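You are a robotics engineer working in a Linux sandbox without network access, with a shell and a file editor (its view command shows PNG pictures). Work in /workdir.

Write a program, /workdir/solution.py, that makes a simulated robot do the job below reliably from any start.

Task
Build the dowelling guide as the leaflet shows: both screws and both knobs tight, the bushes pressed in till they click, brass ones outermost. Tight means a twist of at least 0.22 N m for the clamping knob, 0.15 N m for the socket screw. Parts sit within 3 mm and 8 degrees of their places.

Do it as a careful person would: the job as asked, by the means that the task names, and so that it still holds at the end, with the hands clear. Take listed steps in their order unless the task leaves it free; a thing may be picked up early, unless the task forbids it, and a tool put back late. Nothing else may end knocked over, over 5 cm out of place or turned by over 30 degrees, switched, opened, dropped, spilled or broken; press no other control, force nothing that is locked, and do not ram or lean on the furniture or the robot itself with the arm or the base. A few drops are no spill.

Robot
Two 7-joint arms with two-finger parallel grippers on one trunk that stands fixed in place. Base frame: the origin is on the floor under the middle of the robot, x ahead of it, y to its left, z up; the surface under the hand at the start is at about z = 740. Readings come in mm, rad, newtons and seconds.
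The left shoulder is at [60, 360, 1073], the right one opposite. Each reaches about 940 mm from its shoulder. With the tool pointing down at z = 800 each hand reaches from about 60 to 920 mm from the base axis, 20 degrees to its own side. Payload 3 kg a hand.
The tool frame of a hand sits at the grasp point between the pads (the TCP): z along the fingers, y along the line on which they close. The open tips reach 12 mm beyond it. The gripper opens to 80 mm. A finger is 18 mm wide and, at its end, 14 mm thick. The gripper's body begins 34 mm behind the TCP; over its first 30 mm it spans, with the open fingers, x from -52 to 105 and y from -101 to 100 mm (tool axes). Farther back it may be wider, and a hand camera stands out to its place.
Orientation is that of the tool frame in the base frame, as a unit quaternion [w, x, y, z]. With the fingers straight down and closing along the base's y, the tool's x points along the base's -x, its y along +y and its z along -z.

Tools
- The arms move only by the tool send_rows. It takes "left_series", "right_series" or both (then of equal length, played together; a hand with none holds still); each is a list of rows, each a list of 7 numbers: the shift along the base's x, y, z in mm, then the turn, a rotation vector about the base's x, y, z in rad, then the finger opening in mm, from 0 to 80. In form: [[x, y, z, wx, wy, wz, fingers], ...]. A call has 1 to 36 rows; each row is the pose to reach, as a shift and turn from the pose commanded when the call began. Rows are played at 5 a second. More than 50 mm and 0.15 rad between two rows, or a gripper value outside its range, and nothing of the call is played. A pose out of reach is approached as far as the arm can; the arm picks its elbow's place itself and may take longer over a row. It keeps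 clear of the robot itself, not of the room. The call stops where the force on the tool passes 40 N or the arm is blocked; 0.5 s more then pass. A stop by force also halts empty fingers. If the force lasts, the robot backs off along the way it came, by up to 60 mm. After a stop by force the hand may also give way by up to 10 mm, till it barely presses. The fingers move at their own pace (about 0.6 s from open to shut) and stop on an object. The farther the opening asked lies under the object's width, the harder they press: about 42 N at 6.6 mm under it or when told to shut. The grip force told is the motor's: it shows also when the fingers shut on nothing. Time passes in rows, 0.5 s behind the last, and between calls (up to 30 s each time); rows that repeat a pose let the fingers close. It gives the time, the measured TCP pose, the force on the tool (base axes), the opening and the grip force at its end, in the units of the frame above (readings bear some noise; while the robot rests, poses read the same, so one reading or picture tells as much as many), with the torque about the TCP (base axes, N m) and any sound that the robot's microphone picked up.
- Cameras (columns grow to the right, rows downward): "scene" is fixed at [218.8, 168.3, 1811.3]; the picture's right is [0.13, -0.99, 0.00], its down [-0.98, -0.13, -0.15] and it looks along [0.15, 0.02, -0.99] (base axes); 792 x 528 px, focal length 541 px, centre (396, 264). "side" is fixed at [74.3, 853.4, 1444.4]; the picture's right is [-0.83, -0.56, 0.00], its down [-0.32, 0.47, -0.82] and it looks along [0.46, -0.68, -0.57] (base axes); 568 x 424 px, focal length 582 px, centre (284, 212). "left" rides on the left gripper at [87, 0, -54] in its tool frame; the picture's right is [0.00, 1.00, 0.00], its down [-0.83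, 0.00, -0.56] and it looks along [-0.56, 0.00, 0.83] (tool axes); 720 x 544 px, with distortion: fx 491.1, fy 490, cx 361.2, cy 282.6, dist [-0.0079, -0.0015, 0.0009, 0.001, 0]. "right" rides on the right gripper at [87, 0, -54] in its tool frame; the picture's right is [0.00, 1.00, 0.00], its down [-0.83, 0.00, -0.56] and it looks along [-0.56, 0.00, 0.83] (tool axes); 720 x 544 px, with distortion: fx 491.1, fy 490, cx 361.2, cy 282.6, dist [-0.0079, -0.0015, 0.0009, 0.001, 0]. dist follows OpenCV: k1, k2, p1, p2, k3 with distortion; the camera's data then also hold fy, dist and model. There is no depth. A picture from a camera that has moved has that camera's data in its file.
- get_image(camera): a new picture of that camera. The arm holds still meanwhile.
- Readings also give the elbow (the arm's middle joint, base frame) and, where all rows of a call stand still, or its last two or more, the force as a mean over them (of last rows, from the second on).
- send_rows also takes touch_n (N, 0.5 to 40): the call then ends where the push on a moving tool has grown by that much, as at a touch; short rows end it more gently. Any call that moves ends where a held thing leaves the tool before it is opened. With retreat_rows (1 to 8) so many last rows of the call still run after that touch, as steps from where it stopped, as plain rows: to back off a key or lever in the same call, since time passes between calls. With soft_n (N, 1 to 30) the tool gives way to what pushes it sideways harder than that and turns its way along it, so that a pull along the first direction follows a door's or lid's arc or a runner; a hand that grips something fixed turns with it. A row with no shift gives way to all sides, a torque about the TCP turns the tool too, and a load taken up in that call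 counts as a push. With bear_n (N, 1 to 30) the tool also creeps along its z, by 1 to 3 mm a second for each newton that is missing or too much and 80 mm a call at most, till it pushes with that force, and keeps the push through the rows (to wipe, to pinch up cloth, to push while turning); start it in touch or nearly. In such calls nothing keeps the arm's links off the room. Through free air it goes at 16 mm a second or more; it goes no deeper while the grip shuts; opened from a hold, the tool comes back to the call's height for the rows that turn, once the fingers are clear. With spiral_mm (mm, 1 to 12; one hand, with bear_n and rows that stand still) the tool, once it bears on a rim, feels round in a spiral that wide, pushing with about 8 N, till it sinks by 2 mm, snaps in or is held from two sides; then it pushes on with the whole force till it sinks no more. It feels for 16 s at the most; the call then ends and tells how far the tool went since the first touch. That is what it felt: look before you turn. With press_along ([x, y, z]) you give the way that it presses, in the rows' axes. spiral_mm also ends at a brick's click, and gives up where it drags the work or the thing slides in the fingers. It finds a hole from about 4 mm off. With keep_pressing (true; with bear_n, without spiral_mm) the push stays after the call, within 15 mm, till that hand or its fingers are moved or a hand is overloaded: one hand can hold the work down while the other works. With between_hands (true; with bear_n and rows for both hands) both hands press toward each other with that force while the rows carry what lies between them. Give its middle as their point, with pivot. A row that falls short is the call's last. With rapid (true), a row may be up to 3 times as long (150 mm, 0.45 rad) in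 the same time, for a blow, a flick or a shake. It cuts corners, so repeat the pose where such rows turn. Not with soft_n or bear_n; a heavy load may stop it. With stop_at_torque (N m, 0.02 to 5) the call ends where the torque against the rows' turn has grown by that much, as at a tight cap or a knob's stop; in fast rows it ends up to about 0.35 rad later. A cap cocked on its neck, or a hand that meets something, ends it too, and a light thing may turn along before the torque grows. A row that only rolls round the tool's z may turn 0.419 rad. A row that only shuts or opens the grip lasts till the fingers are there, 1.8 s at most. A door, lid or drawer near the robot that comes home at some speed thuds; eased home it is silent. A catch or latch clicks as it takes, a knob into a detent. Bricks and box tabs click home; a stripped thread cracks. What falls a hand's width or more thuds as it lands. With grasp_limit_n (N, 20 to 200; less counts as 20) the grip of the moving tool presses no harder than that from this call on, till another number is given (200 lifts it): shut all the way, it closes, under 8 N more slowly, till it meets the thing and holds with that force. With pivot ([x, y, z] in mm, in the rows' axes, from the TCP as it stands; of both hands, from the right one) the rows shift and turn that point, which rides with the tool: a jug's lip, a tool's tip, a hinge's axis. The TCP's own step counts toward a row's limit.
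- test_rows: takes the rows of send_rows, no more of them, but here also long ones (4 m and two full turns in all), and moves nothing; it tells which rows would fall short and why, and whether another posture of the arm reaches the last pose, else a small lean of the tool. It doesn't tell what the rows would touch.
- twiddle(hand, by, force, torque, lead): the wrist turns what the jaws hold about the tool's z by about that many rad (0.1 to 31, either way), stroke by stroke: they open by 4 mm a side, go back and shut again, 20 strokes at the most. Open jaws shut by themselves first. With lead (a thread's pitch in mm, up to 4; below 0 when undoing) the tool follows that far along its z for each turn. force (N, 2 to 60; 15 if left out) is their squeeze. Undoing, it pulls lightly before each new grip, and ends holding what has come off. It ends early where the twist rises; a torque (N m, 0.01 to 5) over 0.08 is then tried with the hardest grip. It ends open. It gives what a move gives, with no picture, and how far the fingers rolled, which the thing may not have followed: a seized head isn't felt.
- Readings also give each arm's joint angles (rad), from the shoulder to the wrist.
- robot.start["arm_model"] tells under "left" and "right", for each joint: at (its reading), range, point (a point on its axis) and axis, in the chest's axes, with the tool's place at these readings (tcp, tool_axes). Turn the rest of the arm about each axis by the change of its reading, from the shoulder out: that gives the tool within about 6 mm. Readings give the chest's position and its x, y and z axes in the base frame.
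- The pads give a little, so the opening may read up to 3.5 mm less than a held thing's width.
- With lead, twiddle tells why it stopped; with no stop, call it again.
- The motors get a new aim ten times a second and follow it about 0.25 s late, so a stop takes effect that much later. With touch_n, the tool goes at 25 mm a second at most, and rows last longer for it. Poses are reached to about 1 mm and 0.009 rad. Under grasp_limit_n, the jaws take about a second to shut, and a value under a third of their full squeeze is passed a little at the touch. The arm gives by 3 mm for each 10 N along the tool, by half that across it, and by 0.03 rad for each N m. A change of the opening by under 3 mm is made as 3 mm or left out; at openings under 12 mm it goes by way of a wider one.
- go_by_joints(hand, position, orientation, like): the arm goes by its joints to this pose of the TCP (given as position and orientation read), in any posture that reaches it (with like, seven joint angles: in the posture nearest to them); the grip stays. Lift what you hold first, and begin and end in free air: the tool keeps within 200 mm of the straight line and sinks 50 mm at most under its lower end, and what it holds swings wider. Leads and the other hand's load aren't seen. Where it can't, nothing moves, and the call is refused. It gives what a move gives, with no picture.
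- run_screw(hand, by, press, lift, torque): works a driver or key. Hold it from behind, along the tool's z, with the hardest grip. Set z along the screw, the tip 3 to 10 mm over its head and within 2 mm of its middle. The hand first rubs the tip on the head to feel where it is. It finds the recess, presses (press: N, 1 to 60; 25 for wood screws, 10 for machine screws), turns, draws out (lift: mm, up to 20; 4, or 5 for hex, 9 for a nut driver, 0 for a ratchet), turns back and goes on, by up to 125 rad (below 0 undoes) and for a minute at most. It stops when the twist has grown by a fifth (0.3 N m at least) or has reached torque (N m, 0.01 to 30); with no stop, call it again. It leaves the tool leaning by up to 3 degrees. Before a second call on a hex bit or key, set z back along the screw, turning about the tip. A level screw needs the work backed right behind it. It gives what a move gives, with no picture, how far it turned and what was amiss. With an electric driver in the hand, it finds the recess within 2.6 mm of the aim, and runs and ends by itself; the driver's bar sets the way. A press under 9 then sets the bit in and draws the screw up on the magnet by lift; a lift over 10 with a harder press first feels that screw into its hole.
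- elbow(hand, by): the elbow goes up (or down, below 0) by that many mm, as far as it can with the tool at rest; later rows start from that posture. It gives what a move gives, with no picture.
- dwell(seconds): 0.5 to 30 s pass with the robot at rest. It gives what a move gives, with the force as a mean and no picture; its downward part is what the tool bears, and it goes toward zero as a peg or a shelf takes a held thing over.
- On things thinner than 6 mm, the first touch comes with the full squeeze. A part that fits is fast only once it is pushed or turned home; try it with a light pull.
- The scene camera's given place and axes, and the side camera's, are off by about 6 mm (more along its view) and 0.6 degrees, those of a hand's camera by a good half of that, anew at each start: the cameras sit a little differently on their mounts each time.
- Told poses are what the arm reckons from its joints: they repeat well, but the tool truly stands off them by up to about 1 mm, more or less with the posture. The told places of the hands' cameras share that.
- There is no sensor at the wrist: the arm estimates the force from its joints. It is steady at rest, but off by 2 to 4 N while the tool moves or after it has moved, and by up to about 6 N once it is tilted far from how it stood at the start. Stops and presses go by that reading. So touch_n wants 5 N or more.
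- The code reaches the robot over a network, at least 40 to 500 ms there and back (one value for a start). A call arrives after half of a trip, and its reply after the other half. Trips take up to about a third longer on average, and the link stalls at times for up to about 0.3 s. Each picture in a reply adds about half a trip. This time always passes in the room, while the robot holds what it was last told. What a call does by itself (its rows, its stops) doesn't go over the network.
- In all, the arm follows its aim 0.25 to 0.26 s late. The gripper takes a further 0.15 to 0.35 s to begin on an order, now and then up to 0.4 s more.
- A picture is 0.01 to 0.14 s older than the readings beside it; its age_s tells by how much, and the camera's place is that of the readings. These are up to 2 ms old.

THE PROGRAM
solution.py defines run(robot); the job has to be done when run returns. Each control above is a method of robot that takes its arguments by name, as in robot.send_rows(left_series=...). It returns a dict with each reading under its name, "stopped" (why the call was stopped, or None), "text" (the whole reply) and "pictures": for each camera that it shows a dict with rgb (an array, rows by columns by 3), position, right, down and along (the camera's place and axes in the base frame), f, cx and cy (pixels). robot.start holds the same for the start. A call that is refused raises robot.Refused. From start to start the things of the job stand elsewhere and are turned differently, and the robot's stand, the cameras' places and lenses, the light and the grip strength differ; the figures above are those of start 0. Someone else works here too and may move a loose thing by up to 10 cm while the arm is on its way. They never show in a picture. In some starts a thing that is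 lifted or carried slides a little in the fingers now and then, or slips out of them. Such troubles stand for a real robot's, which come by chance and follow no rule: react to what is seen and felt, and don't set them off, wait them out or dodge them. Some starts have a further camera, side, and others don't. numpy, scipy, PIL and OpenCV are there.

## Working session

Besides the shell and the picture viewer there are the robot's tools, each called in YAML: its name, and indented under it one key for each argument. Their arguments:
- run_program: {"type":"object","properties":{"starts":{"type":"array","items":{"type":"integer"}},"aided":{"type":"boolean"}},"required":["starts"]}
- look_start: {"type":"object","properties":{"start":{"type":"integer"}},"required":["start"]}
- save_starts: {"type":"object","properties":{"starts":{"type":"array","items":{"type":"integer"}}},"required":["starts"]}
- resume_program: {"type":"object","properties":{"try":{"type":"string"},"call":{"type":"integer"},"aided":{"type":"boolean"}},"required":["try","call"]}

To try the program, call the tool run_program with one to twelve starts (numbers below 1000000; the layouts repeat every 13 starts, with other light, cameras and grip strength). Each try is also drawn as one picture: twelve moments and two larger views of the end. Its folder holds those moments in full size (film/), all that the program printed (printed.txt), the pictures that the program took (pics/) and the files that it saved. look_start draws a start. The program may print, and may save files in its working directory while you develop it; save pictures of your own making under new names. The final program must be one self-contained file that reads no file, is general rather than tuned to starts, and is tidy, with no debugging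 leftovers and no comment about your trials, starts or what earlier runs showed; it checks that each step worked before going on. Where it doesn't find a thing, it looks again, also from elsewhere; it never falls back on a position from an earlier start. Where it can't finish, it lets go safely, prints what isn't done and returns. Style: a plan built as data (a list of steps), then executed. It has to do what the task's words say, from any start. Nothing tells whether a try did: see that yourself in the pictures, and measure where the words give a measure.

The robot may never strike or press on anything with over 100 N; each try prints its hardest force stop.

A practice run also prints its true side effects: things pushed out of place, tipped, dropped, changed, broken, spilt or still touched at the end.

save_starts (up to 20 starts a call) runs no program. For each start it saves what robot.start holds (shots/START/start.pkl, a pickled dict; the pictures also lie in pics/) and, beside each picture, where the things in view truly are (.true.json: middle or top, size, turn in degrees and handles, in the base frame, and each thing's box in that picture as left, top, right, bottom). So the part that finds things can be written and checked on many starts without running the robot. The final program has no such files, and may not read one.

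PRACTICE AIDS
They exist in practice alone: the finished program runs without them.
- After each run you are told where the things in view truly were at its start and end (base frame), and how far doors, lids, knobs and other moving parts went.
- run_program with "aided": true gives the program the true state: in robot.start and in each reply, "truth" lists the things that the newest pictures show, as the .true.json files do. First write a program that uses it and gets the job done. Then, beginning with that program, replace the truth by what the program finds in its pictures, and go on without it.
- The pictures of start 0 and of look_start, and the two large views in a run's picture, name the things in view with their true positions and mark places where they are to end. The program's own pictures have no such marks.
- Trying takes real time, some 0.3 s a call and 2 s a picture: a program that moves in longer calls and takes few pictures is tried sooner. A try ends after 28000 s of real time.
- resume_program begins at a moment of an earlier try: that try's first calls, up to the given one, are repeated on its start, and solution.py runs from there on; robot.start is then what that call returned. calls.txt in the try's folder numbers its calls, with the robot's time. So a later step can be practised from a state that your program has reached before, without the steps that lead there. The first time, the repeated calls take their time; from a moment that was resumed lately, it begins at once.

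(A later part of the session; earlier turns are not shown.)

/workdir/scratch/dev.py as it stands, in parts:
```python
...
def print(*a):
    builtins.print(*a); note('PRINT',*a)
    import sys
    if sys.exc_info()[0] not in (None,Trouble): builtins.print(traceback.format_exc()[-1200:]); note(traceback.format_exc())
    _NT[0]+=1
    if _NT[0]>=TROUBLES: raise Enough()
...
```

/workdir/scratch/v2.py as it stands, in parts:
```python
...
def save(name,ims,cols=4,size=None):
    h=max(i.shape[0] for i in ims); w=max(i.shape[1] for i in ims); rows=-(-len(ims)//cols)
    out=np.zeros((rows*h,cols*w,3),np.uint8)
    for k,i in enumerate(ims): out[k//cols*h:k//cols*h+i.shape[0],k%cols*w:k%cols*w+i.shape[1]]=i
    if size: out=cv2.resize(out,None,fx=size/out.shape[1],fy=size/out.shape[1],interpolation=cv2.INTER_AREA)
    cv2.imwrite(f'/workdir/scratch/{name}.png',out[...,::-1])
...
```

run_program:
  starts: [208,209,210,211,212,213,214,215,216,217,218,219]
  aided: false

```text
start 208: the program ran to its end; ended at 1646 s after 889 calls; force stops 4, the hardest at 44 N; side effects: none; picture: runs/057_start208/film.png
truly, at the start (base frame, mm): dowelling guide base middle [481.0, 115.0, 788.0], turned -90.0 degrees; aluminium stop bar middle [576.0, 126.0, 761.0], turned -86.0 degrees; blue guide plate middle [382.0, 115.0, 757.0], turned -90.0 degrees; spacer block middle [345.0, 270.0, 763.0], turned -128.0 degrees; wide washer middle [492.0, 300.0, 767.0], turned -90.0 degrees; spacer block middle [620.0, -22.0, 754.0], turned 90.0 degrees; wide washer middle [548.0, 300.0, 767.0], turned -90.0 degrees; clamping knob middle [423.0, 313.0, 765.0], turned 9.0 degrees; socket screw middle [627.0, 123.0, 746.0], turned 168.0 degrees; clamping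 knob middle [286.0, 197.0, 765.0], turned -164.0 degrees; socket screw middle [332.0, -100.0, 757.0], turned -105.0 degrees; brass bush middle [265.0, 75.0, 753.0], turned -3.0 degrees; steel bush middle [263.0, -12.0, 753.0], turned 12.0 degrees; steel bush middle [530.0, 249.0, 762.0], turned 71.0 degrees; brass bush middle [324.0, -6.0, 762.0], turned -55.0 degrees; t-handle hex key middle [582.0, -75.0, 810.0], turned -90.0 degrees
truly, at the end (base frame, mm): dowelling guide base middle [482.0, 116.0, 788.0], turned -90.0 degrees; aluminium stop bar middle [510.0, 116.0, 784.0], turned -90.0 degrees; blue guide plate middle [462.0, 117.0, 805.0], turned -90.0 degrees; spacer block middle [462.0, 202.0, 789.0], turned 180.0 degrees; wide washer middle [462.0, 203.0, 811.0], turned -135.0 degrees; spacer block middle [461.0, 30.0, 789.0], turned 90.0 degrees; wide washer middle [462.0, 31.0, 811.0], turned -177.0 degrees; clamping knob middle [462.0, 202.0, 825.0], turned -37.0 degrees; socket screw middle [510.0, 70.0, 785.0], turned -99.0 degrees; clamping knob middle [461.0, 30.0, 825.0], turned 151.0 degrees; socket screw middle [510.0, 162.0, 785.0], turned -49.0 degrees; brass bush middle [462.0, 171.0, 810.0], turned -23.0 degrees; steel bush middle [462.0, 99.0, 810.0], turned -5.0 degrees; steel bush middle [462.0, 135.0, 810.0], turned -66.0 degrees; brass bush middle [462.0, 63.0, 810.0], turned -84.0 degrees; pale filler stick middle [366.0, 457.0, 765.0], turned 90.0 degrees
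press a steel bush in: the steel bush is no longer where it was
press a steel bush in: the steel bush does not sit in its place
The dowelling guide is built.

start 209: the program ran to its end; ended at 1513 s after 853 calls; force stops 4, the hardest at 45 N; side effects: none; picture: runs/057_start209/film.png
truly, at the start (base frame, mm): dowelling guide base middle [539.0, 47.0, 788.0], turned -79.0 degrees; aluminium stop bar middle [670.0, 105.0, 752.0], turned -92.0 degrees; blue guide plate middle [432.0, 65.0, 757.0], turned -90.0 degrees; spacer block middle [329.0, 210.0, 763.0], turned 40.0 degrees; wide washer middle [542.0, 250.0, 767.0], turned -90.0 degrees; spacer block middle [319.0, -166.0, 761.0], turned 107.0 degrees; wide washer middle [598.0, 250.0, 767.0], turned -90.0 degrees; clamping knob middle [474.0, 245.0, 765.0], turned -98.0 degrees; socket screw middle [295.0, -80.0, 746.0], turned -61.0 degrees; clamping knob middle [366.0, 40.0, 765.0], turned -173.0 degrees; socket screw middle [522.0, -92.0, 757.0], turned -108.0 degrees; brass bush middle [448.0, -149.0, 762.0], turned -112.0 degrees; steel bush middle [313.0, 298.0, 753.0], turned -65.0 degrees; steel bush middle [283.0, 143.0, 750.0], turned 68.0 degrees; brass bush middle [647.0, -38.0, 762.0], turned -90.0 degrees; t-handle hex key middle [632.0, -125.0, 810.0], turned -90.0 degrees
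truly, at the end (base frame, mm): dowelling guide base middle [540.0, 48.0, 788.0], turned -79.0 degrees; aluminium stop bar middle [567.0, 54.0, 784.0], turned -79.0 degrees; blue guide plate middle [520.0, 44.0, 805.0], turned -79.0 degrees; spacer block middle [503.0, 129.0, 789.0], turned 11.0 degrees; wide washer middle [503.0, 129.0, 811.0], turned -145.0 degrees; spacer block middle [537.0, -40.0, 789.0], turned 101.0 degrees; wide washer middle [537.0, -40.0, 811.0], turned 177.0 degrees; clamping knob middle [503.0, 129.0, 825.0], turned 163.0 degrees; socket screw middle [558.0, 99.0, 785.0], turned -58.0 degrees; clamping knob middle [537.0, -40.0, 825.0], turned 154.0 degrees; socket screw middle [576.0, 8.0, 785.0], turned -156.0 degrees; brass bush middle [531.0, -9.0, 810.0], turned -70.0 degrees; steel bush middle [524.0, 26.0, 810.0], turned -50.0 degrees; steel bush middle [517.0, 62.0, 810.0], turned 126.0 degrees; brass bush middle [510.0, 97.0, 810.0], turned -11.0 degrees; cork rubbing block middle [422.0, 473.0, 758.0], turned -82.0 degrees
put the guide plate on the studs: the guide plate slipped out of the right hand
The dowelling guide is built.

start 210: the program ran to its end; ended at 1542 s after 836 calls; force stops 4, the hardest at 45 N; side effects: none; picture: runs/057_start210/film.png
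truly, at the start (base frame, mm): dowelling guide base middle [581.0, -85.0, 788.0], turned -90.0 degrees; aluminium stop bar middle [675.0, -85.0, 761.0], turned -90.0 degrees; blue guide plate middle [482.0, -85.0, 757.0], turned -90.0 degrees; spacer block middle [717.0, 128.0, 758.0], turned -151.0 degrees; wide washer middle [592.0, 100.0, 767.0], turned -90.0 degrees; spacer block middle [359.0, -296.0, 754.0], turned 177.0 degrees; wide washer middle [648.0, 100.0, 767.0], turned -90.0 degrees; clamping knob middle [471.0, 154.0, 765.0], turned -150.0 degrees; socket screw middle [489.0, -217.0, 757.0], turned -173.0 degrees; clamping knob middle [340.0, -142.0, 759.0], turned -93.0 degrees; socket screw middle [567.0, 61.0, 757.0], turned 61.0 degrees; brass bush middle [496.0, 82.0, 762.0], turned 37.0 degrees; steel bush middle [425.0, 87.0, 762.0], turned -16.0 degrees; steel bush middle [435.0, -195.0, 762.0], turned 89.0 degrees; brass bush middle [603.0, 50.0, 762.0], turned -112.0 degrees; dark filler stick middle [466.0, 207.0, 765.0], turned 90.0 degrees
truly, at the end (base frame, mm): dowelling guide base middle [583.0, -82.0, 788.0], turned -90.0 degrees; aluminium stop bar middle [611.0, -81.0, 784.0], turned -90.0 degrees; blue guide plate middle [563.0, -81.0, 805.0], turned -90.0 degrees; spacer block middle [564.0, 4.0, 789.0], turned -90.0 degrees; wide washer middle [563.0, 4.0, 811.0], turned 98.0 degrees; spacer block middle [564.0, -168.0, 789.0], turned -180.0 degrees; wide washer middle [563.0, -167.0, 811.0], turned -164.0 degrees; clamping knob middle [563.0, 4.0, 825.0], turned -152.0 degrees; socket screw middle [611.0, -36.0, 785.0], turned -95.0 degrees; clamping knob middle [563.0, -168.0, 825.0], turned -147.0 degrees; socket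 screw middle [611.0, -128.0, 785.0], turned -85.0 degrees; brass bush middle [563.0, -135.0, 810.0], turned 38.0 degrees; steel bush middle [563.0, -99.0, 810.0], turned 5.0 degrees; steel bush middle [563.0, -63.0, 810.0], turned 143.0 degrees; brass bush middle [563.0, -27.0, 810.0], turned -35.0 degrees; caddy middle [542.0, -451.0, 755.0], turned -90.0 degrees
The dowelling guide is built.

start 211: the program ran to its end; ended at 1713 s after 980 calls; force stops 4, the hardest at 46 N; side effects: none; picture: runs/057_start211/film.png
truly, at the start (base frame, mm): dowelling guide base middle [481.0, 115.0, 788.0], turned -90.0 degrees; aluminium stop bar middle [575.0, 115.0, 761.0], turned -90.0 degrees; blue guide plate middle [382.0, 115.0, 757.0], turned -90.0 degrees; spacer block middle [269.0, 324.0, 761.0], turned 65.0 degrees; wide washer middle [492.0, 300.0, 767.0], turned -90.0 degrees; spacer block middle [310.0, -50.0, 763.0], turned -85.0 degrees; wide washer middle [548.0, 300.0, 767.0], turned -90.0 degrees; clamping knob middle [365.0, 260.0, 765.0], turned 93.0 degrees; socket screw middle [643.0, 145.0, 745.0], turned 52.0 degrees; clamping knob middle [646.0, -1.0, 755.0], turned -103.0 degrees; socket screw middle [262.0, 143.0, 748.0], turned -55.0 degrees; brass bush middle [581.0, 230.0, 762.0], turned -57.0 degrees; steel bush middle [265.0, -58.0, 753.0], turned 126.0 degrees; steel bush middle [239.0, 10.0, 750.0], turned 15.0 degrees; brass bush middle [263.0, 184.0, 753.0], turned -29.0 degrees; t-handle hex key middle [582.0, -75.0, 810.0], turned -90.0 degrees
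truly, at the end (base frame, mm): dowelling guide base middle [481.0, 115.0, 788.0], turned -90.0 degrees; aluminium stop bar middle [509.0, 115.0, 784.0], turned -90.0 degrees; blue guide plate middle [461.0, 115.0, 805.0], turned -90.0 degrees; spacer block middle [461.0, 201.0, 789.0], turned -2.0 degrees; wide washer middle [461.0, 202.0, 811.0], turned -165.0 degrees; spacer block middle [461.0, 30.0, 789.0], turned 0.0 degrees; wide washer middle [461.0, 30.0, 811.0], turned -178.0 degrees; clamping knob middle [461.0, 202.0, 825.0], turned 91.0 degrees; socket screw middle [509.0, 69.0, 785.0], turned 177.0 degrees; clamping knob middle [461.0, 30.0, 825.0], turned 26.0 degrees; socket screw middle [509.0, 161.0, 785.0], turned 134.0 degrees; brass bush middle [461.0, 169.0, 810.0], turned -114.0 degrees; steel bush middle [461.0, 97.0, 810.0], turned 115.0 degrees; steel bush middle [461.0, 133.0, 810.0], turned 23.0 degrees; brass bush middle [460.0, 61.0, 810.0], turned -70.0 degrees; pale filler stick middle [366.0, 457.0, 765.0], turned 90.0 degrees
lay the stop bar in the recess: the stop bar is no longer where it was
The dowelling guide is built.

start 212: the program ran to its end; ended at 3889 s after 1632 calls; force stops 6, the hardest at 46 N; side effects: none; picture: runs/057_start212/film.png
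truly, at the start (base frame, mm): dowelling guide base middle [531.0, -85.0, 788.0], turned -90.0 degrees; aluminium stop bar middle [641.0, -48.0, 761.0], turned 54.0 degrees; blue guide plate middle [432.0, -85.0, 757.0], turned -90.0 degrees; spacer block middle [341.0, 48.0, 763.0], turned 158.0 degrees; wide washer middle [542.0, 100.0, 767.0], turned -90.0 degrees; spacer block middle [359.0, -190.0, 763.0], turned -10.0 degrees; wide washer middle [598.0, 100.0, 767.0], turned -90.0 degrees; clamping knob middle [405.0, 146.0, 765.0], turned 76.0 degrees; socket screw middle [672.0, -143.0, 748.0], turned -99.0 degrees; clamping knob middle [342.0, -247.0, 765.0], turned -117.0 degrees; socket screw middle [542.0, -231.0, 757.0], turned -30.0 degrees; brass bush middle [604.0, 51.0, 762.0], turned -111.0 degrees; steel bush middle [290.0, -77.0, 750.0], turned -14.0 degrees; steel bush middle [334.0, -147.0, 762.0], turned -95.0 degrees; brass bush middle [665.0, -208.0, 753.0], turned -107.0 degrees; t-handle hex key middle [632.0, -275.0, 810.0], turned -90.0 degrees
truly, at the end (base frame, mm): dowelling guide base middle [530.0, -85.0, 788.0], turned -91.0 degrees; aluminium stop bar middle [558.0, -86.0, 784.0], turned 89.0 degrees; blue guide plate middle [510.0, -85.0, 805.0], turned -91.0 degrees; spacer block middle [511.0, 1.0, 789.0], turned -180.0 degrees; wide washer middle [511.0, 1.0, 811.0], turned -165.0 degrees; spacer block middle [508.0, -171.0, 789.0], turned 179.0 degrees; wide washer middle [509.0, -171.0, 811.0], turned -149.0 degrees; clamping knob middle [511.0, 1.0, 825.0], turned 32.0 degrees; socket screw middle [558.0, -40.0, 785.0], turned 51.0 degrees; clamping knob middle [509.0, -171.0, 825.0], turned 145.0 degrees; socket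 screw middle [557.0, -132.0, 785.0], turned 96.0 degrees; brass bush middle [510.0, -31.0, 810.0], turned -99.0 degrees; steel bush middle [509.0, -103.0, 810.0], turned 127.0 degrees; steel bush middle [510.0, -67.0, 810.0], turned -51.0 degrees; brass bush middle [509.0, -139.0, 810.0], turned -158.0 degrees; caddy middle [492.0, -451.0, 755.0], turned -90.0 degrees
lay the stop bar in the recess: the stop bar slipped out of the right hand
put a spacer on its stud: the fingers shut to 39.7 mm on the spacer
press a brass bush in: the brass bush is no longer where it was
press a brass bush in: no grip on the brass bush will put it in place
press a brass bush in: no grip on the brass bush will put it in place
The dowelling guide is built.

start 213: the program ran to its end; ended at 1656 s after 804 calls; force stops 4, the hardest at 46 N; side effects: none; picture: runs/057_start213/film.png
truly, at the start (base frame, mm): dowelling guide base middle [531.0, 65.0, 788.0], turned -90.0 degrees; aluminium stop bar middle [643.0, 112.0, 761.0], turned -71.0 degrees; blue guide plate middle [432.0, 65.0, 757.0], turned -90.0 degrees; spacer block middle [313.0, 188.0, 758.0], turned 134.0 degrees; wide washer middle [542.0, 250.0, 767.0], turned -90.0 degrees; spacer block middle [299.0, 126.0, 753.0], turned 14.0 degrees; wide washer middle [598.0, 250.0, 767.0], turned -90.0 degrees; clamping knob middle [415.0, 299.0, 765.0], turned 45.0 degrees; socket screw middle [460.0, -170.0, 757.0], turned -179.0 degrees; clamping knob middle [447.0, -92.0, 765.0], turned 100.0 degrees; socket screw middle [611.0, -44.0, 757.0], turned -11.0 degrees; brass bush middle [284.0, 60.0, 750.0], turned -109.0 degrees; steel bush middle [338.0, -18.0, 762.0], turned 13.0 degrees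; steel bush middle [460.0, 199.0, 762.0], turned 98.0 degrees; brass bush middle [673.0, 2.0, 753.0], turned -97.0 degrees; t-handle hex key middle [632.0, -125.0, 810.0], turned -90.0 degrees
truly, at the end (base frame, mm): dowelling guide base middle [533.0, 64.0, 788.0], turned -90.0 degrees; aluminium stop bar middle [561.0, 64.0, 784.0], turned -90.0 degrees; blue guide plate middle [513.0, 64.0, 805.0], turned -91.0 degrees; spacer block middle [513.0, 150.0, 789.0], turned -92.0 degrees; wide washer middle [513.0, 150.0, 811.0], turned 179.0 degrees; spacer block middle [512.0, -22.0, 789.0], turned -88.0 degrees; wide washer middle [512.0, -21.0, 811.0], turned -133.0 degrees; clamping knob middle [513.0, 150.0, 825.0], turned -27.0 degrees; socket screw middle [561.0, 110.0, 785.0], turned -77.0 degrees; clamping knob middle [512.0, -22.0, 825.0], turned 28.0 degrees; socket screw middle [560.0, 18.0, 785.0], turned 52.0 degrees; brass bush middle [512.0, 10.0, 810.0], turned -157.0 degrees; steel bush middle [512.0, 46.0, 810.0], turned 39.0 degrees; steel bush middle [513.0, 82.0, 810.0], turned -37.0 degrees; brass bush middle [513.0, 118.0, 810.0], turned 156.0 degrees; cork rubbing block middle [422.0, 473.0, 758.0], turned -82.0 degrees
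The dowelling guide is built.

start 214: the program ran to its end; ended at 1802 s after 966 calls; force stops 3, the hardest at 46 N; side effects: none; picture: runs/057_start214/film.png
truly, at the start (base frame, mm): dowelling guide base middle [531.0, -35.0, 788.0], turned -90.0 degrees; aluminium stop bar middle [625.0, -35.0, 761.0], turned -90.0 degrees; blue guide plate middle [432.0, -35.0, 757.0], turned -90.0 degrees; spacer block middle [308.0, 103.0, 754.0], turned -94.0 degrees; wide washer middle [542.0, 150.0, 767.0], turned -90.0 degrees; spacer block middle [425.0, -209.0, 763.0], turned 33.0 degrees; wide washer middle [598.0, 150.0, 767.0], turned -90.0 degrees; clamping knob middle [315.0, 183.0, 756.0], turned 82.0 degrees; socket screw middle [540.0, -191.0, 757.0], turned 179.0 degrees; clamping knob middle [312.0, -114.0, 756.0], turned -88.0 degrees; socket screw middle [618.0, -146.0, 757.0], turned 92.0 degrees; brass bush middle [375.0, 170.0, 762.0], turned 78.0 degrees; steel bush middle [339.0, -2.0, 762.0], turned 79.0 degrees; steel bush middle [356.0, -43.0, 762.0], turned -90.0 degrees; brass bush middle [500.0, -172.0, 762.0], turned -55.0 degrees; t-handle hex key middle [632.0, -225.0, 810.0], turned -90.0 degrees
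truly, at the end (base frame, mm): dowelling guide base middle [528.0, -41.0, 788.0], turned -88.0 degrees; aluminium stop bar middle [556.0, -40.0, 784.0], turned -88.0 degrees; blue guide plate middle [508.0, -41.0, 805.0], turned -88.0 degrees; spacer block middle [506.0, 44.0, 789.0], turned -91.0 degrees; wide washer middle [505.0, 44.0, 811.0], turned 150.0 degrees; spacer block middle [511.0, -128.0, 789.0], turned 1.0 degrees; wide washer middle [510.0, -128.0, 811.0], turned -175.0 degrees; clamping knob middle [505.0, 44.0, 825.0], turned 88.0 degrees; socket screw middle [557.0, -86.0, 785.0], turned -156.0 degrees; clamping knob middle [510.0, -128.0, 825.0], turned -149.0 degrees; socket screw middle [555.0, 6.0, 785.0], turned -91.0 degrees; brass bush middle [509.0, -95.0, 810.0], turned 68.0 degrees; steel bush middle [508.0, -59.0, 810.0], turned -39.0 degrees; steel bush middle [507.0, -23.0, 810.0], turned -34.0 degrees; brass bush middle [506.0, 13.0, 810.0], turned -67.0 degrees; cork rubbing block middle [422.0, 373.0, 758.0], turned -82.0 degrees
put a spacer on its stud: the spacer does not sit in its place
The dowelling guide is built.

start 215: the program ran to its end; ended at 1983 s after 924 calls; force stops 4, the hardest at 46 N; side effects: none; picture: runs/057_start215/film.png
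truly, at the start (base frame, mm): dowelling guide base middle [531.0, 65.0, 788.0], turned -90.0 degrees; aluminium stop bar middle [625.0, 65.0, 761.0], turned -90.0 degrees; blue guide plate middle [432.0, 65.0, 757.0], turned -90.0 degrees; spacer block middle [350.0, 266.0, 763.0], turned 83.0 degrees; wide washer middle [542.0, 250.0, 767.0], turned -90.0 degrees; spacer block middle [365.0, -3.0, 763.0], turned 12.0 degrees; wide washer middle [598.0, 250.0, 767.0], turned -90.0 degrees; clamping knob middle [409.0, 287.0, 765.0], turned -46.0 degrees; socket screw middle [604.0, -47.0, 757.0], turned 46.0 degrees; clamping knob middle [438.0, -84.0, 765.0], turned 44.0 degrees; socket screw middle [671.0, 62.0, 746.0], turned -77.0 degrees; brass bush middle [419.0, -170.0, 762.0], turned 133.0 degrees; steel bush middle [501.0, 205.0, 762.0], turned -67.0 degrees; steel bush middle [330.0, 95.0, 762.0], turned 5.0 degrees; brass bush middle [427.0, 198.0, 762.0], turned -94.0 degrees; t-handle hex key middle [632.0, -125.0, 810.0], turned -90.0 degrees
truly, at the end (base frame, mm): dowelling guide base middle [531.0, 61.0, 788.0], turned -91.0 degrees; aluminium stop bar middle [559.0, 60.0, 784.0], turned -91.0 degrees; blue guide plate middle [510.0, 61.0, 805.0], turned -92.0 degrees; spacer block middle [513.0, 147.0, 789.0], turned 88.0 degrees; wide washer middle [513.0, 147.0, 811.0], turned -128.0 degrees; spacer block middle [509.0, -24.0, 789.0], turned -2.0 degrees; wide washer middle [508.0, -24.0, 811.0], turned 151.0 degrees; clamping knob middle [513.0, 148.0, 825.0], turned -90.0 degrees; socket screw middle [557.0, 15.0, 785.0], turned 71.0 degrees; clamping knob middle [508.0, -24.0, 825.0], turned 19.0 degrees; socket screw middle [560.0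, 106.0, 785.0], turned -95.0 degrees; brass bush middle [509.0, 7.0, 810.0], turned 155.0 degrees; steel bush middle [511.0, 79.0, 810.0], turned -128.0 degrees; steel bush middle [510.0, 43.0, 810.0], turned 5.0 degrees; brass bush middle [512.0, 115.0, 810.0], turned 155.0 degrees; cork rubbing block middle [422.0, 473.0, 758.0], turned -82.0 degrees
tighten a socket screw: the hex key slipped out of the right hand
press a brass bush in: the brass bush slipped out of the right hand
The dowelling guide is built.

start 216: the program ran to its end; ended at 1403 s after 773 calls; force stops 4, the hardest at 45 N; side effects: none; picture: runs/057_start216/film.png
truly, at the start (base frame, mm): dowelling guide base middle [581.0, -85.0, 788.0], turned -90.0 degrees; aluminium stop bar middle [700.0, -84.0, 761.0], turned -96.0 degrees; blue guide plate middle [482.0, -85.0, 757.0], turned -90.0 degrees; spacer block middle [507.0, 56.0, 763.0], turned 14.0 degrees; wide washer middle [592.0, 100.0, 767.0], turned -90.0 degrees; spacer block middle [410.0, -176.0, 763.0], turned -175.0 degrees; wide washer middle [648.0, 100.0, 767.0], turned -90.0 degrees; clamping knob middle [530.0, 117.0, 765.0], turned -89.0 degrees; socket screw middle [651.0, 47.0, 757.0], turned 24.0 degrees; clamping knob middle [411.0, -45.0, 765.0], turned -76.0 degrees; socket screw middle [452.0, -293.0, 757.0], turned 98.0 degrees; brass bush middle [428.0, 123.0, 762.0], turned -27.0 degrees; steel bush middle [655.0, -63.0, 762.0], turned -103.0 degrees; steel bush middle [384.0, -302.0, 762.0], turned 133.0 degrees; brass bush middle [361.0, -145.0, 753.0], turned -83.0 degrees; t-handle hex key middle [682.0, -275.0, 810.0], turned -90.0 degrees
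truly, at the end (base frame, mm): dowelling guide base middle [582.0, -83.0, 788.0], turned -90.0 degrees; aluminium stop bar middle [610.0, -83.0, 784.0], turned -90.0 degrees; blue guide plate middle [561.0, -83.0, 805.0], turned -90.0 degrees; spacer block middle [562.0, 3.0, 789.0], turned 90.0 degrees; wide washer middle [562.0, 4.0, 811.0], turned -172.0 degrees; spacer block middle [561.0, -169.0, 789.0], turned -179.0 degrees; wide washer middle [561.0, -168.0, 811.0], turned -163.0 degrees; clamping knob middle [562.0, 3.0, 825.0], turned -155.0 degrees; socket screw middle [610.0, -37.0, 785.0], turned -174.0 degrees; clamping knob middle [561.0, -169.0, 825.0], turned -93.0 degrees; socket screw middle [609.0, -129.0, 785.0], turned -144.0 degrees; brass bush middle [562.0, -29.0, 810.0], turned -41.0 degrees; steel bush middle [561.0, -65.0, 810.0], turned 6.0 degrees; steel bush middle [561.0, -101.0, 810.0], turned -170.0 degrees; brass bush middle [561.0, -137.0, 810.0], turned -53.0 degrees; caddy middle [542.0, -451.0, 755.0], turned -90.0 degrees
put a spacer on its stud: the spacer is no longer where it was
The dowelling guide is built.

start 217: the program ran to its end; ended at 1359 s after 817 calls; force stops 4, the hardest at 45 N; side effects: none; picture: runs/057_start217/film.png
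truly, at the start (base frame, mm): dowelling guide base middle [581.0, -35.0, 788.0], turned -90.0 degrees; aluminium stop bar middle [675.0, -35.0, 761.0], turned -90.0 degrees; blue guide plate middle [482.0, -35.0, 757.0], turned -90.0 degrees; spacer block middle [418.0, 78.0, 763.0], turned 122.0 degrees; wide washer middle [592.0, 150.0, 767.0], turned -90.0 degrees; spacer block middle [409.0, -234.0, 763.0], turned -174.0 degrees; wide washer middle [648.0, 150.0, 767.0], turned -90.0 degrees; clamping knob middle [519.0, 116.0, 765.0], turned -163.0 degrees; socket screw middle [594.0, -271.0, 757.0], turned -124.0 degrees; clamping knob middle [411.0, -8.0, 765.0], turned -41.0 degrees; socket screw middle [481.0, -243.0, 757.0], turned 33.0 degrees; brass bush middle [697.0, 63.0, 762.0], turned -21.0 degrees; steel bush middle [647.0, 101.0, 762.0], turned 150.0 degrees; steel bush middle [436.0, -169.0, 762.0], turned -126.0 degrees; brass bush middle [763.0, -90.0, 750.0], turned 158.0 degrees; t-handle hex key middle [682.0, -225.0, 810.0], turned -90.0 degrees
truly, at the end (base frame, mm): dowelling guide base middle [583.0, -37.0, 788.0], turned -90.0 degrees; aluminium stop bar middle [611.0, -36.0, 784.0], turned -90.0 degrees; blue guide plate middle [563.0, -37.0, 805.0], turned -90.0 degrees; spacer block middle [563.0, 50.0, 789.0], turned 90.0 degrees; wide washer middle [562.0, 50.0, 811.0], turned -170.0 degrees; spacer block middle [563.0, -122.0, 789.0], turned -180.0 degrees; wide washer middle [563.0, -123.0, 811.0], turned 150.0 degrees; clamping knob middle [563.0, 49.0, 825.0], turned 143.0 degrees; socket screw middle [611.0, 9.0, 785.0], turned 58.0 degrees; clamping knob middle [563.0, -123.0, 825.0], turned -89.0 degrees; socket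 screw middle [611.0, -83.0, 785.0], turned -126.0 degrees; brass bush middle [563.0, 17.0, 810.0], turned -32.0 degrees; steel bush middle [563.0, -19.0, 810.0], turned -171.0 degrees; steel bush middle [563.0, -55.0, 810.0], turned -81.0 degrees; brass bush middle [563.0, -91.0, 810.0], turned -67.0 degrees; cork rubbing block middle [472.0, 373.0, 758.0], turned -82.0 degrees
put a spacer on its stud: the spacer is no longer where it was
The dowelling guide is built.

start 218: the program ran to its end; ended at 1932 s after 1024 calls; force stops 4, the hardest at 45 N; side effects: none; picture: runs/057_start218/film.png
truly, at the start (base frame, mm): 
truly, at the end (base frame, mm): dowelling guide base middle [525.0, 20.0, 788.0], turned -90.0 degrees; aluminium stop bar middle [553.0, 20.0, 784.0], turned -90.0 degrees; blue guide plate middle [505.0, 20.0, 805.0], turned -90.0 degrees; spacer block middle [505.0, 106.0, 789.0], turned 0.0 degrees; wide washer middle [505.0, 106.0, 811.0], turned 126.0 degrees; spacer block middle [505.0, -66.0, 789.0], turned -89.0 degrees; wide washer middle [505.0, -66.0, 811.0], turned 137.0 degrees; clamping knob middle [505.0, 106.0, 825.0], turned 147.0 degrees; socket screw middle [553.0, -26.0, 785.0], turned 81.0 degrees; clamping knob middle [505.0, -66.0, 825.0], turned -38.0 degrees; socket screw middle [553.0, 66.0, 785.0], turned 70.0 degrees; brass bush middle [505.0, 74.0, 810.0], turned -141.0 degrees; steel bush middle [505.0, 2.0, 810.0], turned 156.0 degrees; steel bush middle [505.0, 38.0, 810.0], turned 177.0 degrees; brass bush middle [505.0, -34.0, 810.0], turned -113.0 degrees; cork rubbing block middle [422.0, 423.0, 758.0], turned -82.0 degrees
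lay the stop bar in the recess: the stop bar does not sit in its place
set a socket screw in the bar: the fingers shut to 7.0 mm on the socket screw
The dowelling guide is built.

start 219: the program ran to its end; ended at 1922 s after 905 calls; force stops 4, the hardest at 46 N; side effects: none; picture: runs/057_start219/film.png
truly, at the start (base frame, mm): dowelling guide base middle [481.0, 65.0, 788.0], turned -90.0 degrees; aluminium stop bar middle [590.0, 47.0, 761.0], turned 70.0 degrees; blue guide plate middle [382.0, 65.0, 757.0], turned -90.0 degrees; spacer block middle [252.0, 50.0, 754.0], turned -141.0 degrees; wide washer middle [492.0, 250.0, 767.0], turned -90.0 degrees; spacer block middle [261.0, -65.0, 758.0], turned -62.0 degrees; wide washer middle [548.0, 250.0, 767.0], turned -90.0 degrees; clamping knob middle [346.0, 297.0, 765.0], turned 134.0 degrees; socket screw middle [565.0, -55.0, 757.0], turned -51.0 degrees; clamping knob middle [305.0, -157.0, 765.0], turned -31.0 degrees; socket screw middle [250.0, -125.0, 747.0], turned 148.0 degrees; brass bush middle [569.0, 207.0, 762.0], turned 21.0 degrees; steel bush middle [513.0, 202.0, 762.0], turned 28.0 degrees; steel bush middle [383.0, -115.0, 762.0], turned -98.0 degrees; brass bush middle [262.0, 327.0, 749.0], turned 7.0 degrees; t-handle hex key middle [582.0, -125.0, 810.0], turned -90.0 degrees
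truly, at the end (base frame, mm): dowelling guide base middle [482.0, 68.0, 788.0], turned -93.0 degrees; aluminium stop bar middle [509.0, 67.0, 784.0], turned 87.0 degrees; blue guide plate middle [462.0, 69.0, 805.0], turned -93.0 degrees; spacer block middle [466.0, 155.0, 789.0], turned -3.0 degrees; wide washer middle [466.0, 155.0, 811.0], turned -170.0 degrees; spacer block middle [457.0, -16.0, 789.0], turned -94.0 degrees; wide washer middle [457.0, -16.0, 811.0], turned 135.0 degrees; clamping knob middle [465.0, 155.0, 825.0], turned 85.0 degrees; socket screw middle [507.0, 21.0, 785.0], turned -127.0 degrees; clamping knob middle [458.0, -17.0, 825.0], turned -95.0 degrees; socket screw middle [512.0, 113.0, 785.0], turned -152.0 degrees; brass bush middle [464.0, 123.0, 810.0], turned 35.0 degrees; steel bush middle [462.0, 87.0, 810.0], turned 86.0 degrees; steel bush middle [461.0, 51.0, 810.0], turned -145.0 degrees; brass bush middle [459.0, 15.0, 810.0], turned -160.0 degrees; cork rubbing block middle [372.0, 473.0, 758.0], turned -82.0 degrees
set a knob on its stud: the left hand did not get to its place: out of reach
The dowelling guide is built.
```

```bash
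cd /workdir && md5sum solution.py scratch/sol_057.py runs/057_start208/solution.py && cat > scratch/check57.py <<'EOF'
import numpy as np
# base, bar, plate, spacers(2), washers(2), knobs(2), screws(2), brass(2), steel(2): x, y, z[, turn]
E = {
208: ((482,116,-90),(510,116,784,-90),(462,117,805,-90),[(462,202,789,180),(461,30,789,90)],[(462,203,811),(462,31,811)],[(462,202,825),(461,30,825)],[(510,70,785),(510,162,785)],[(462,171,810),(462,63,810)],[(462,99,810),(462,135,810)]),
209: ((540,48,-79),(567,54,784,-79),(520,44,805,-79),[(503,129,789,11),(537,-40,789,101)],[(503,129,811),(537,-40,811)],[(503,129,825),(537,-40,825)],[(558,99,785),(576,8,785)],[(531,-9,810),(510,97,810)],[(524,26,810),(517,62,810)]),
210: ((583,-82,-90),(611,-81,784,-90),(563,-81,805,-90),[(564,4,789,-90),(564,-168,789,-180)],[(563,4,811),(563,-167,811)],[(563,4,825),(563,-168,825)],[(611,-36,785),(611,-128,785)],[(563,-135,810),(563,-27,810)],[(563,-99,810),(563,-63,810)]),
211: ((481,115,-90),(509,115,784,-90),(461,115,805,-90),[(461,201,789,-2),(461,30,789,0)],[(461,202,811),(461,30,811)],[(461,202,825),(461,30,825)],[(509,69,785),(509,161,785)],[(461,169,810),(460,61,810)],[(461,97,810),(461,133,810)]),
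212: ((530,-85,-91),(558,-86,784,89),(510,-85,805,-91),[(511,1,789,-180),(508,-171,789,179)],[(511,1,811),(509,-171,811)],[(511,1,825),(509,-171,825)],[(558,-40,785),(557,-132,785)],[(510,-31,810),(509,-139,810)],[(509,-103,810),(510,-67,810)]),
213: ((533,64,-90),(561,64,784,-90),(513,64,805,-91),[(513,150,789,-92),(512,-22,789,-88)],[(513,150,811),(512,-21,811)],[(513,150,825),(512,-22,825)],[(561,110,785),(560,18,785)],[(512,10,810),(513,118,810)],[(512,46,810),(513,82,810)]),
214: ((528,-41,-88),(556,-40,784,-88),(508,-41,805,-88),[(506,44,789,-91),(511,-128,789,1)],[(505,44,811),(510,-128,811)],[(505,44,825),(510,-128,825)],[(557,-86,785),(555,6,785)],[(509,-95,810),(506,13,810)],[(508,-59,810),(507,-23,810)]),
215: ((531,61,-91),(559,60,784,-91),(510,61,805,-92),[(513,147,789,88),(509,-24,789,-2)],[(513,147,811),(508,-24,811)],[(513,148,825),(508,-24,825)],[(557,15,785),(560,106,785)],[(509,7,810),(512,115,810)],[(511,79,810),(510,43,810)]),
216: ((582,-83,-90),(610,-83,784,-90),(561,-83,805,-90),[(562,3,789,90),(561,-169,789,-179)],[(562,4,811),(561,-168,811)],[(562,3,825),(561,-169,825)],[(610,-37,785),(609,-129,785)],[(562,-29,810),(561,-137,810)],[(561,-65,810),(561,-101,810)]),
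217: ((583,-37,-90),(611,-36,784,-90),(563,-37,805,-90),[(563,50,789,90),(563,-122,789,-180)],[(562,50,811),(563,-123,811)],[(563,49,825),(563,-123,825)],[(611,9,785),(611,-83,785)],[(563,17,810),(563,-91,810)],[(563,-19,810),(563,-55,810)]),
218: ((525,20,-90),(553,20,784,-90),(505,20,805,-90),[(505,106,789,0),(505,-66,789,-89)],[(505,106,811),(505,-66,811)],[(505,106,825),(505,-66,825)],[(553,-26,785),(553,66,785)],[(505,74,810),(505,-34,810)],[(505,2,810),(505,38,810)]),
219: ((482,68,-93),(509,67,784,87),(462,69,805,-93),[(466,155,789,-3),(457,-16,789,-94)],[(466,155,811),(457,-16,811)],[(465,155,825),(458,-17,825)],[(507,21,785),(512,113,785)],[(464,123,810),(459,15,810)],[(462,87,810),(461,51,810)]),
}
for s, (base, bar, plate, sp, wa, kn, sc, br, st) in E.items():
    a = np.radians(base[2] + 90); R = np.array([[np.cos(a), -np.sin(a)], [np.sin(a), np.cos(a)]])
    offs = []
    for things, (x, y, z) in (([bar], (28, 0, 784)), ([plate], (-20, 0, 805)), (sp, (-20, 86, 789)), (wa, (-20, 86, 811)),
                              (kn, (-20, 86, 825)), (sc, (28, 46, 785)), (br, (-20, 54, 810)), (st, (-20, 18, 810))):
        for t in things:
            u = (np.array(t[:2]) - base[:2]) @ R
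            offs.append(np.linalg.norm([u[0] - x, abs(u[1]) - y, t[2] - z]))
    turns = [abs((t[3] - base[2] + 45) % 90 - 45) for t in (bar, plate, *sp)]
    print(s, "worst offset %.1f mm, worst turn %d deg" % (max(offs), max(turns)))
EOF
python3 scratch/check57.py; ls runs/057_start215/film; grep -l "no click\|Not done" runs/057_*/printed.txt; python3 - <<'EOF'
from PIL import Image
import glob
ims = []
for s in range(208, 220):
    im = Image.open(f"/workdir/runs/057_start{s}/film.png"); ims.append(im)
print(ims[0].size)
EOF
```

```text
bfb021a64305fc9eaa47e3a194605184  solution.py
bfb021a64305fc9eaa47e3a194605184  scratch/sol_057.py
bfb021a64305fc9eaa47e3a194605184  runs/057_start208/solution.py
208 worst offset 1.0 mm, worst turn 0 deg
209 worst offset 1.0 mm, worst turn 0 deg
210 worst offset 1.0 mm, worst turn 0 deg
211 worst offset 1.0 mm, worst turn 2 deg
212 worst offset 1.0 mm, worst turn 1 deg
213 worst offset 1.4 mm, worst turn 2 deg
214 worst offset 1.1 mm, worst turn 3 deg
215 worst offset 1.6 mm, worst turn 1 deg
216 worst offset 1.4 mm, worst turn 1 deg
217 worst offset 1.4 mm, worst turn 0 deg
218 worst offset 0.0 mm, worst turn 1 deg
219 worst offset 1.5 mm, worst turn 1 deg
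00_0s.png
01_58s.png
02_89s.png
03_175s.png
04_297s.png
05_459s.png
06_649s.png
07_908s.png
08_1121s.png
09_1385s.png
10_1617s.png
11_1983s.png
(1280, 1000)
```

View /workdir/runs/057_start215/film.png

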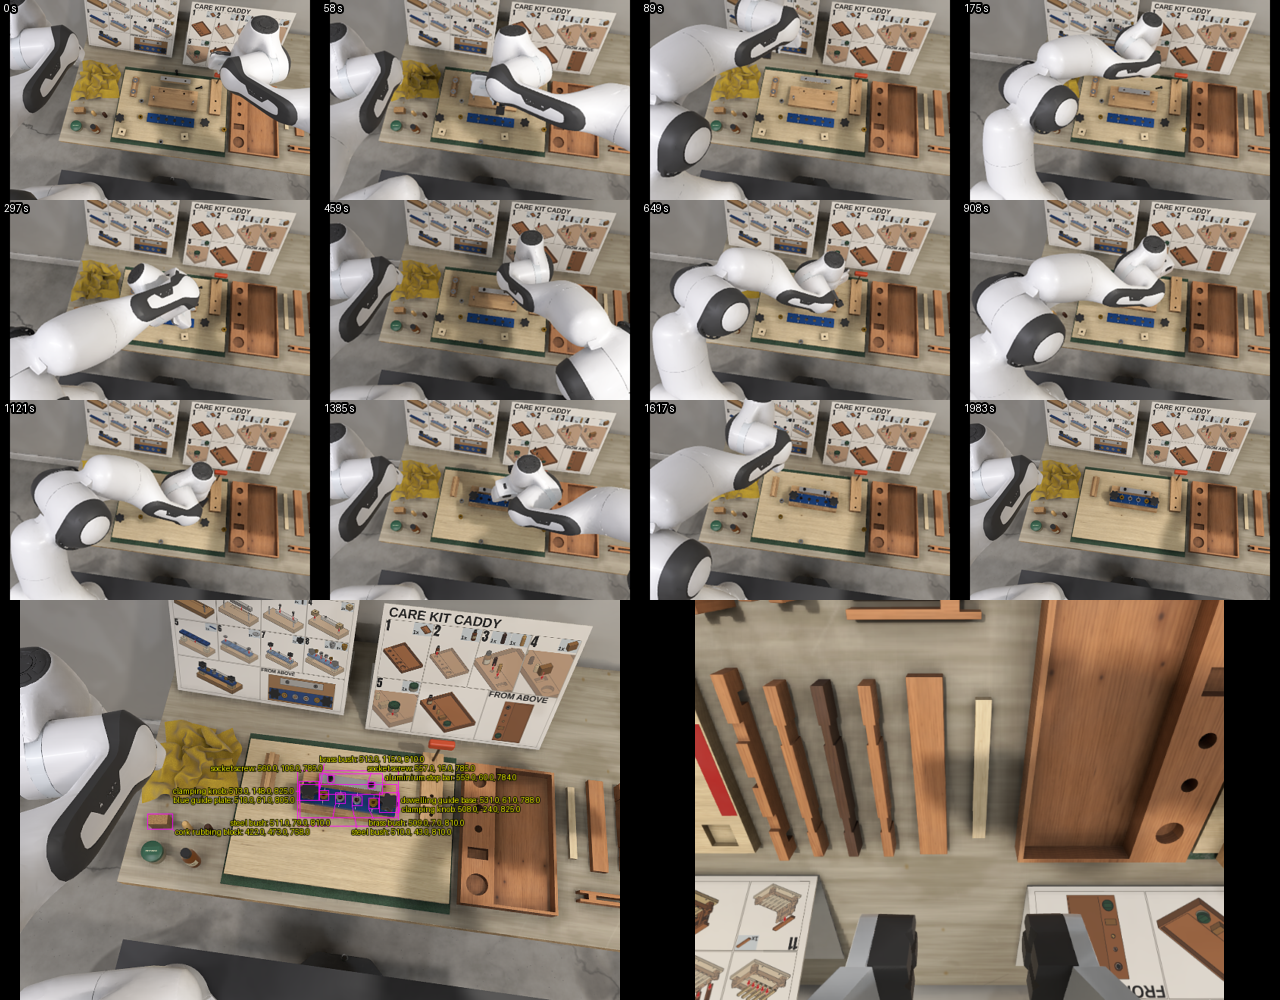

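```bash
cd /workdir && python3 - <<'EOF'
from PIL import Image, ImageDraw
import glob
sheet = Image.new("RGB", (4 * 480, 3 * 330))
for k, s in enumerate(range(208, 220)):
    im = Image.open(sorted(glob.glob(f"runs/057_start{s}/film/*.png"))[-1]).convert("RGB")
    w, h = im.size
    im = im.crop((int(.18 * w), int(.1 * h), int(.88 * w), int(.82 * h))).resize((480, 330))
    ImageDraw.Draw(im).text((5, 5), str(s), fill=(255, 0, 0))
    sheet.paste(im, (k % 4 * 480, k // 4 * 330))
sheet.save("scratch/ends57.png")
EOF
md5sum solution.py
```

```text
bfb021a64305fc9eaa47e3a194605184  solution.py
```

View /workdir/scratch/ends57.png

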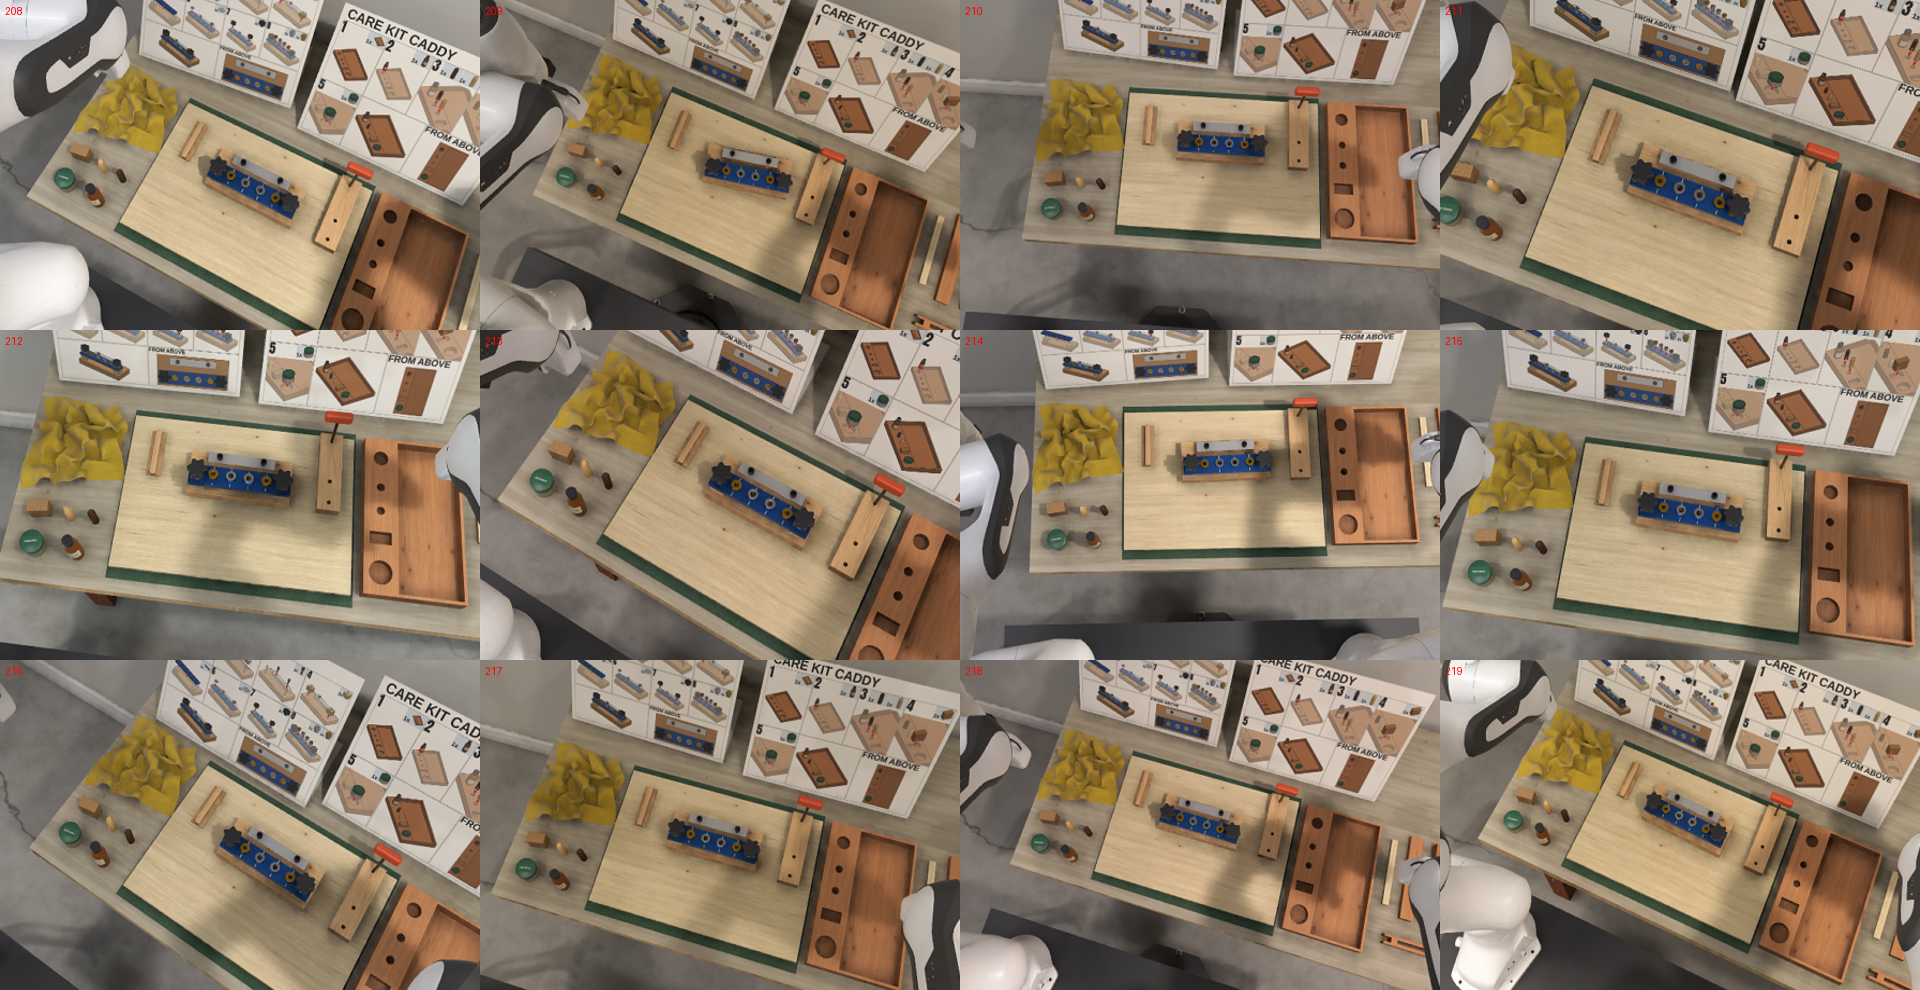

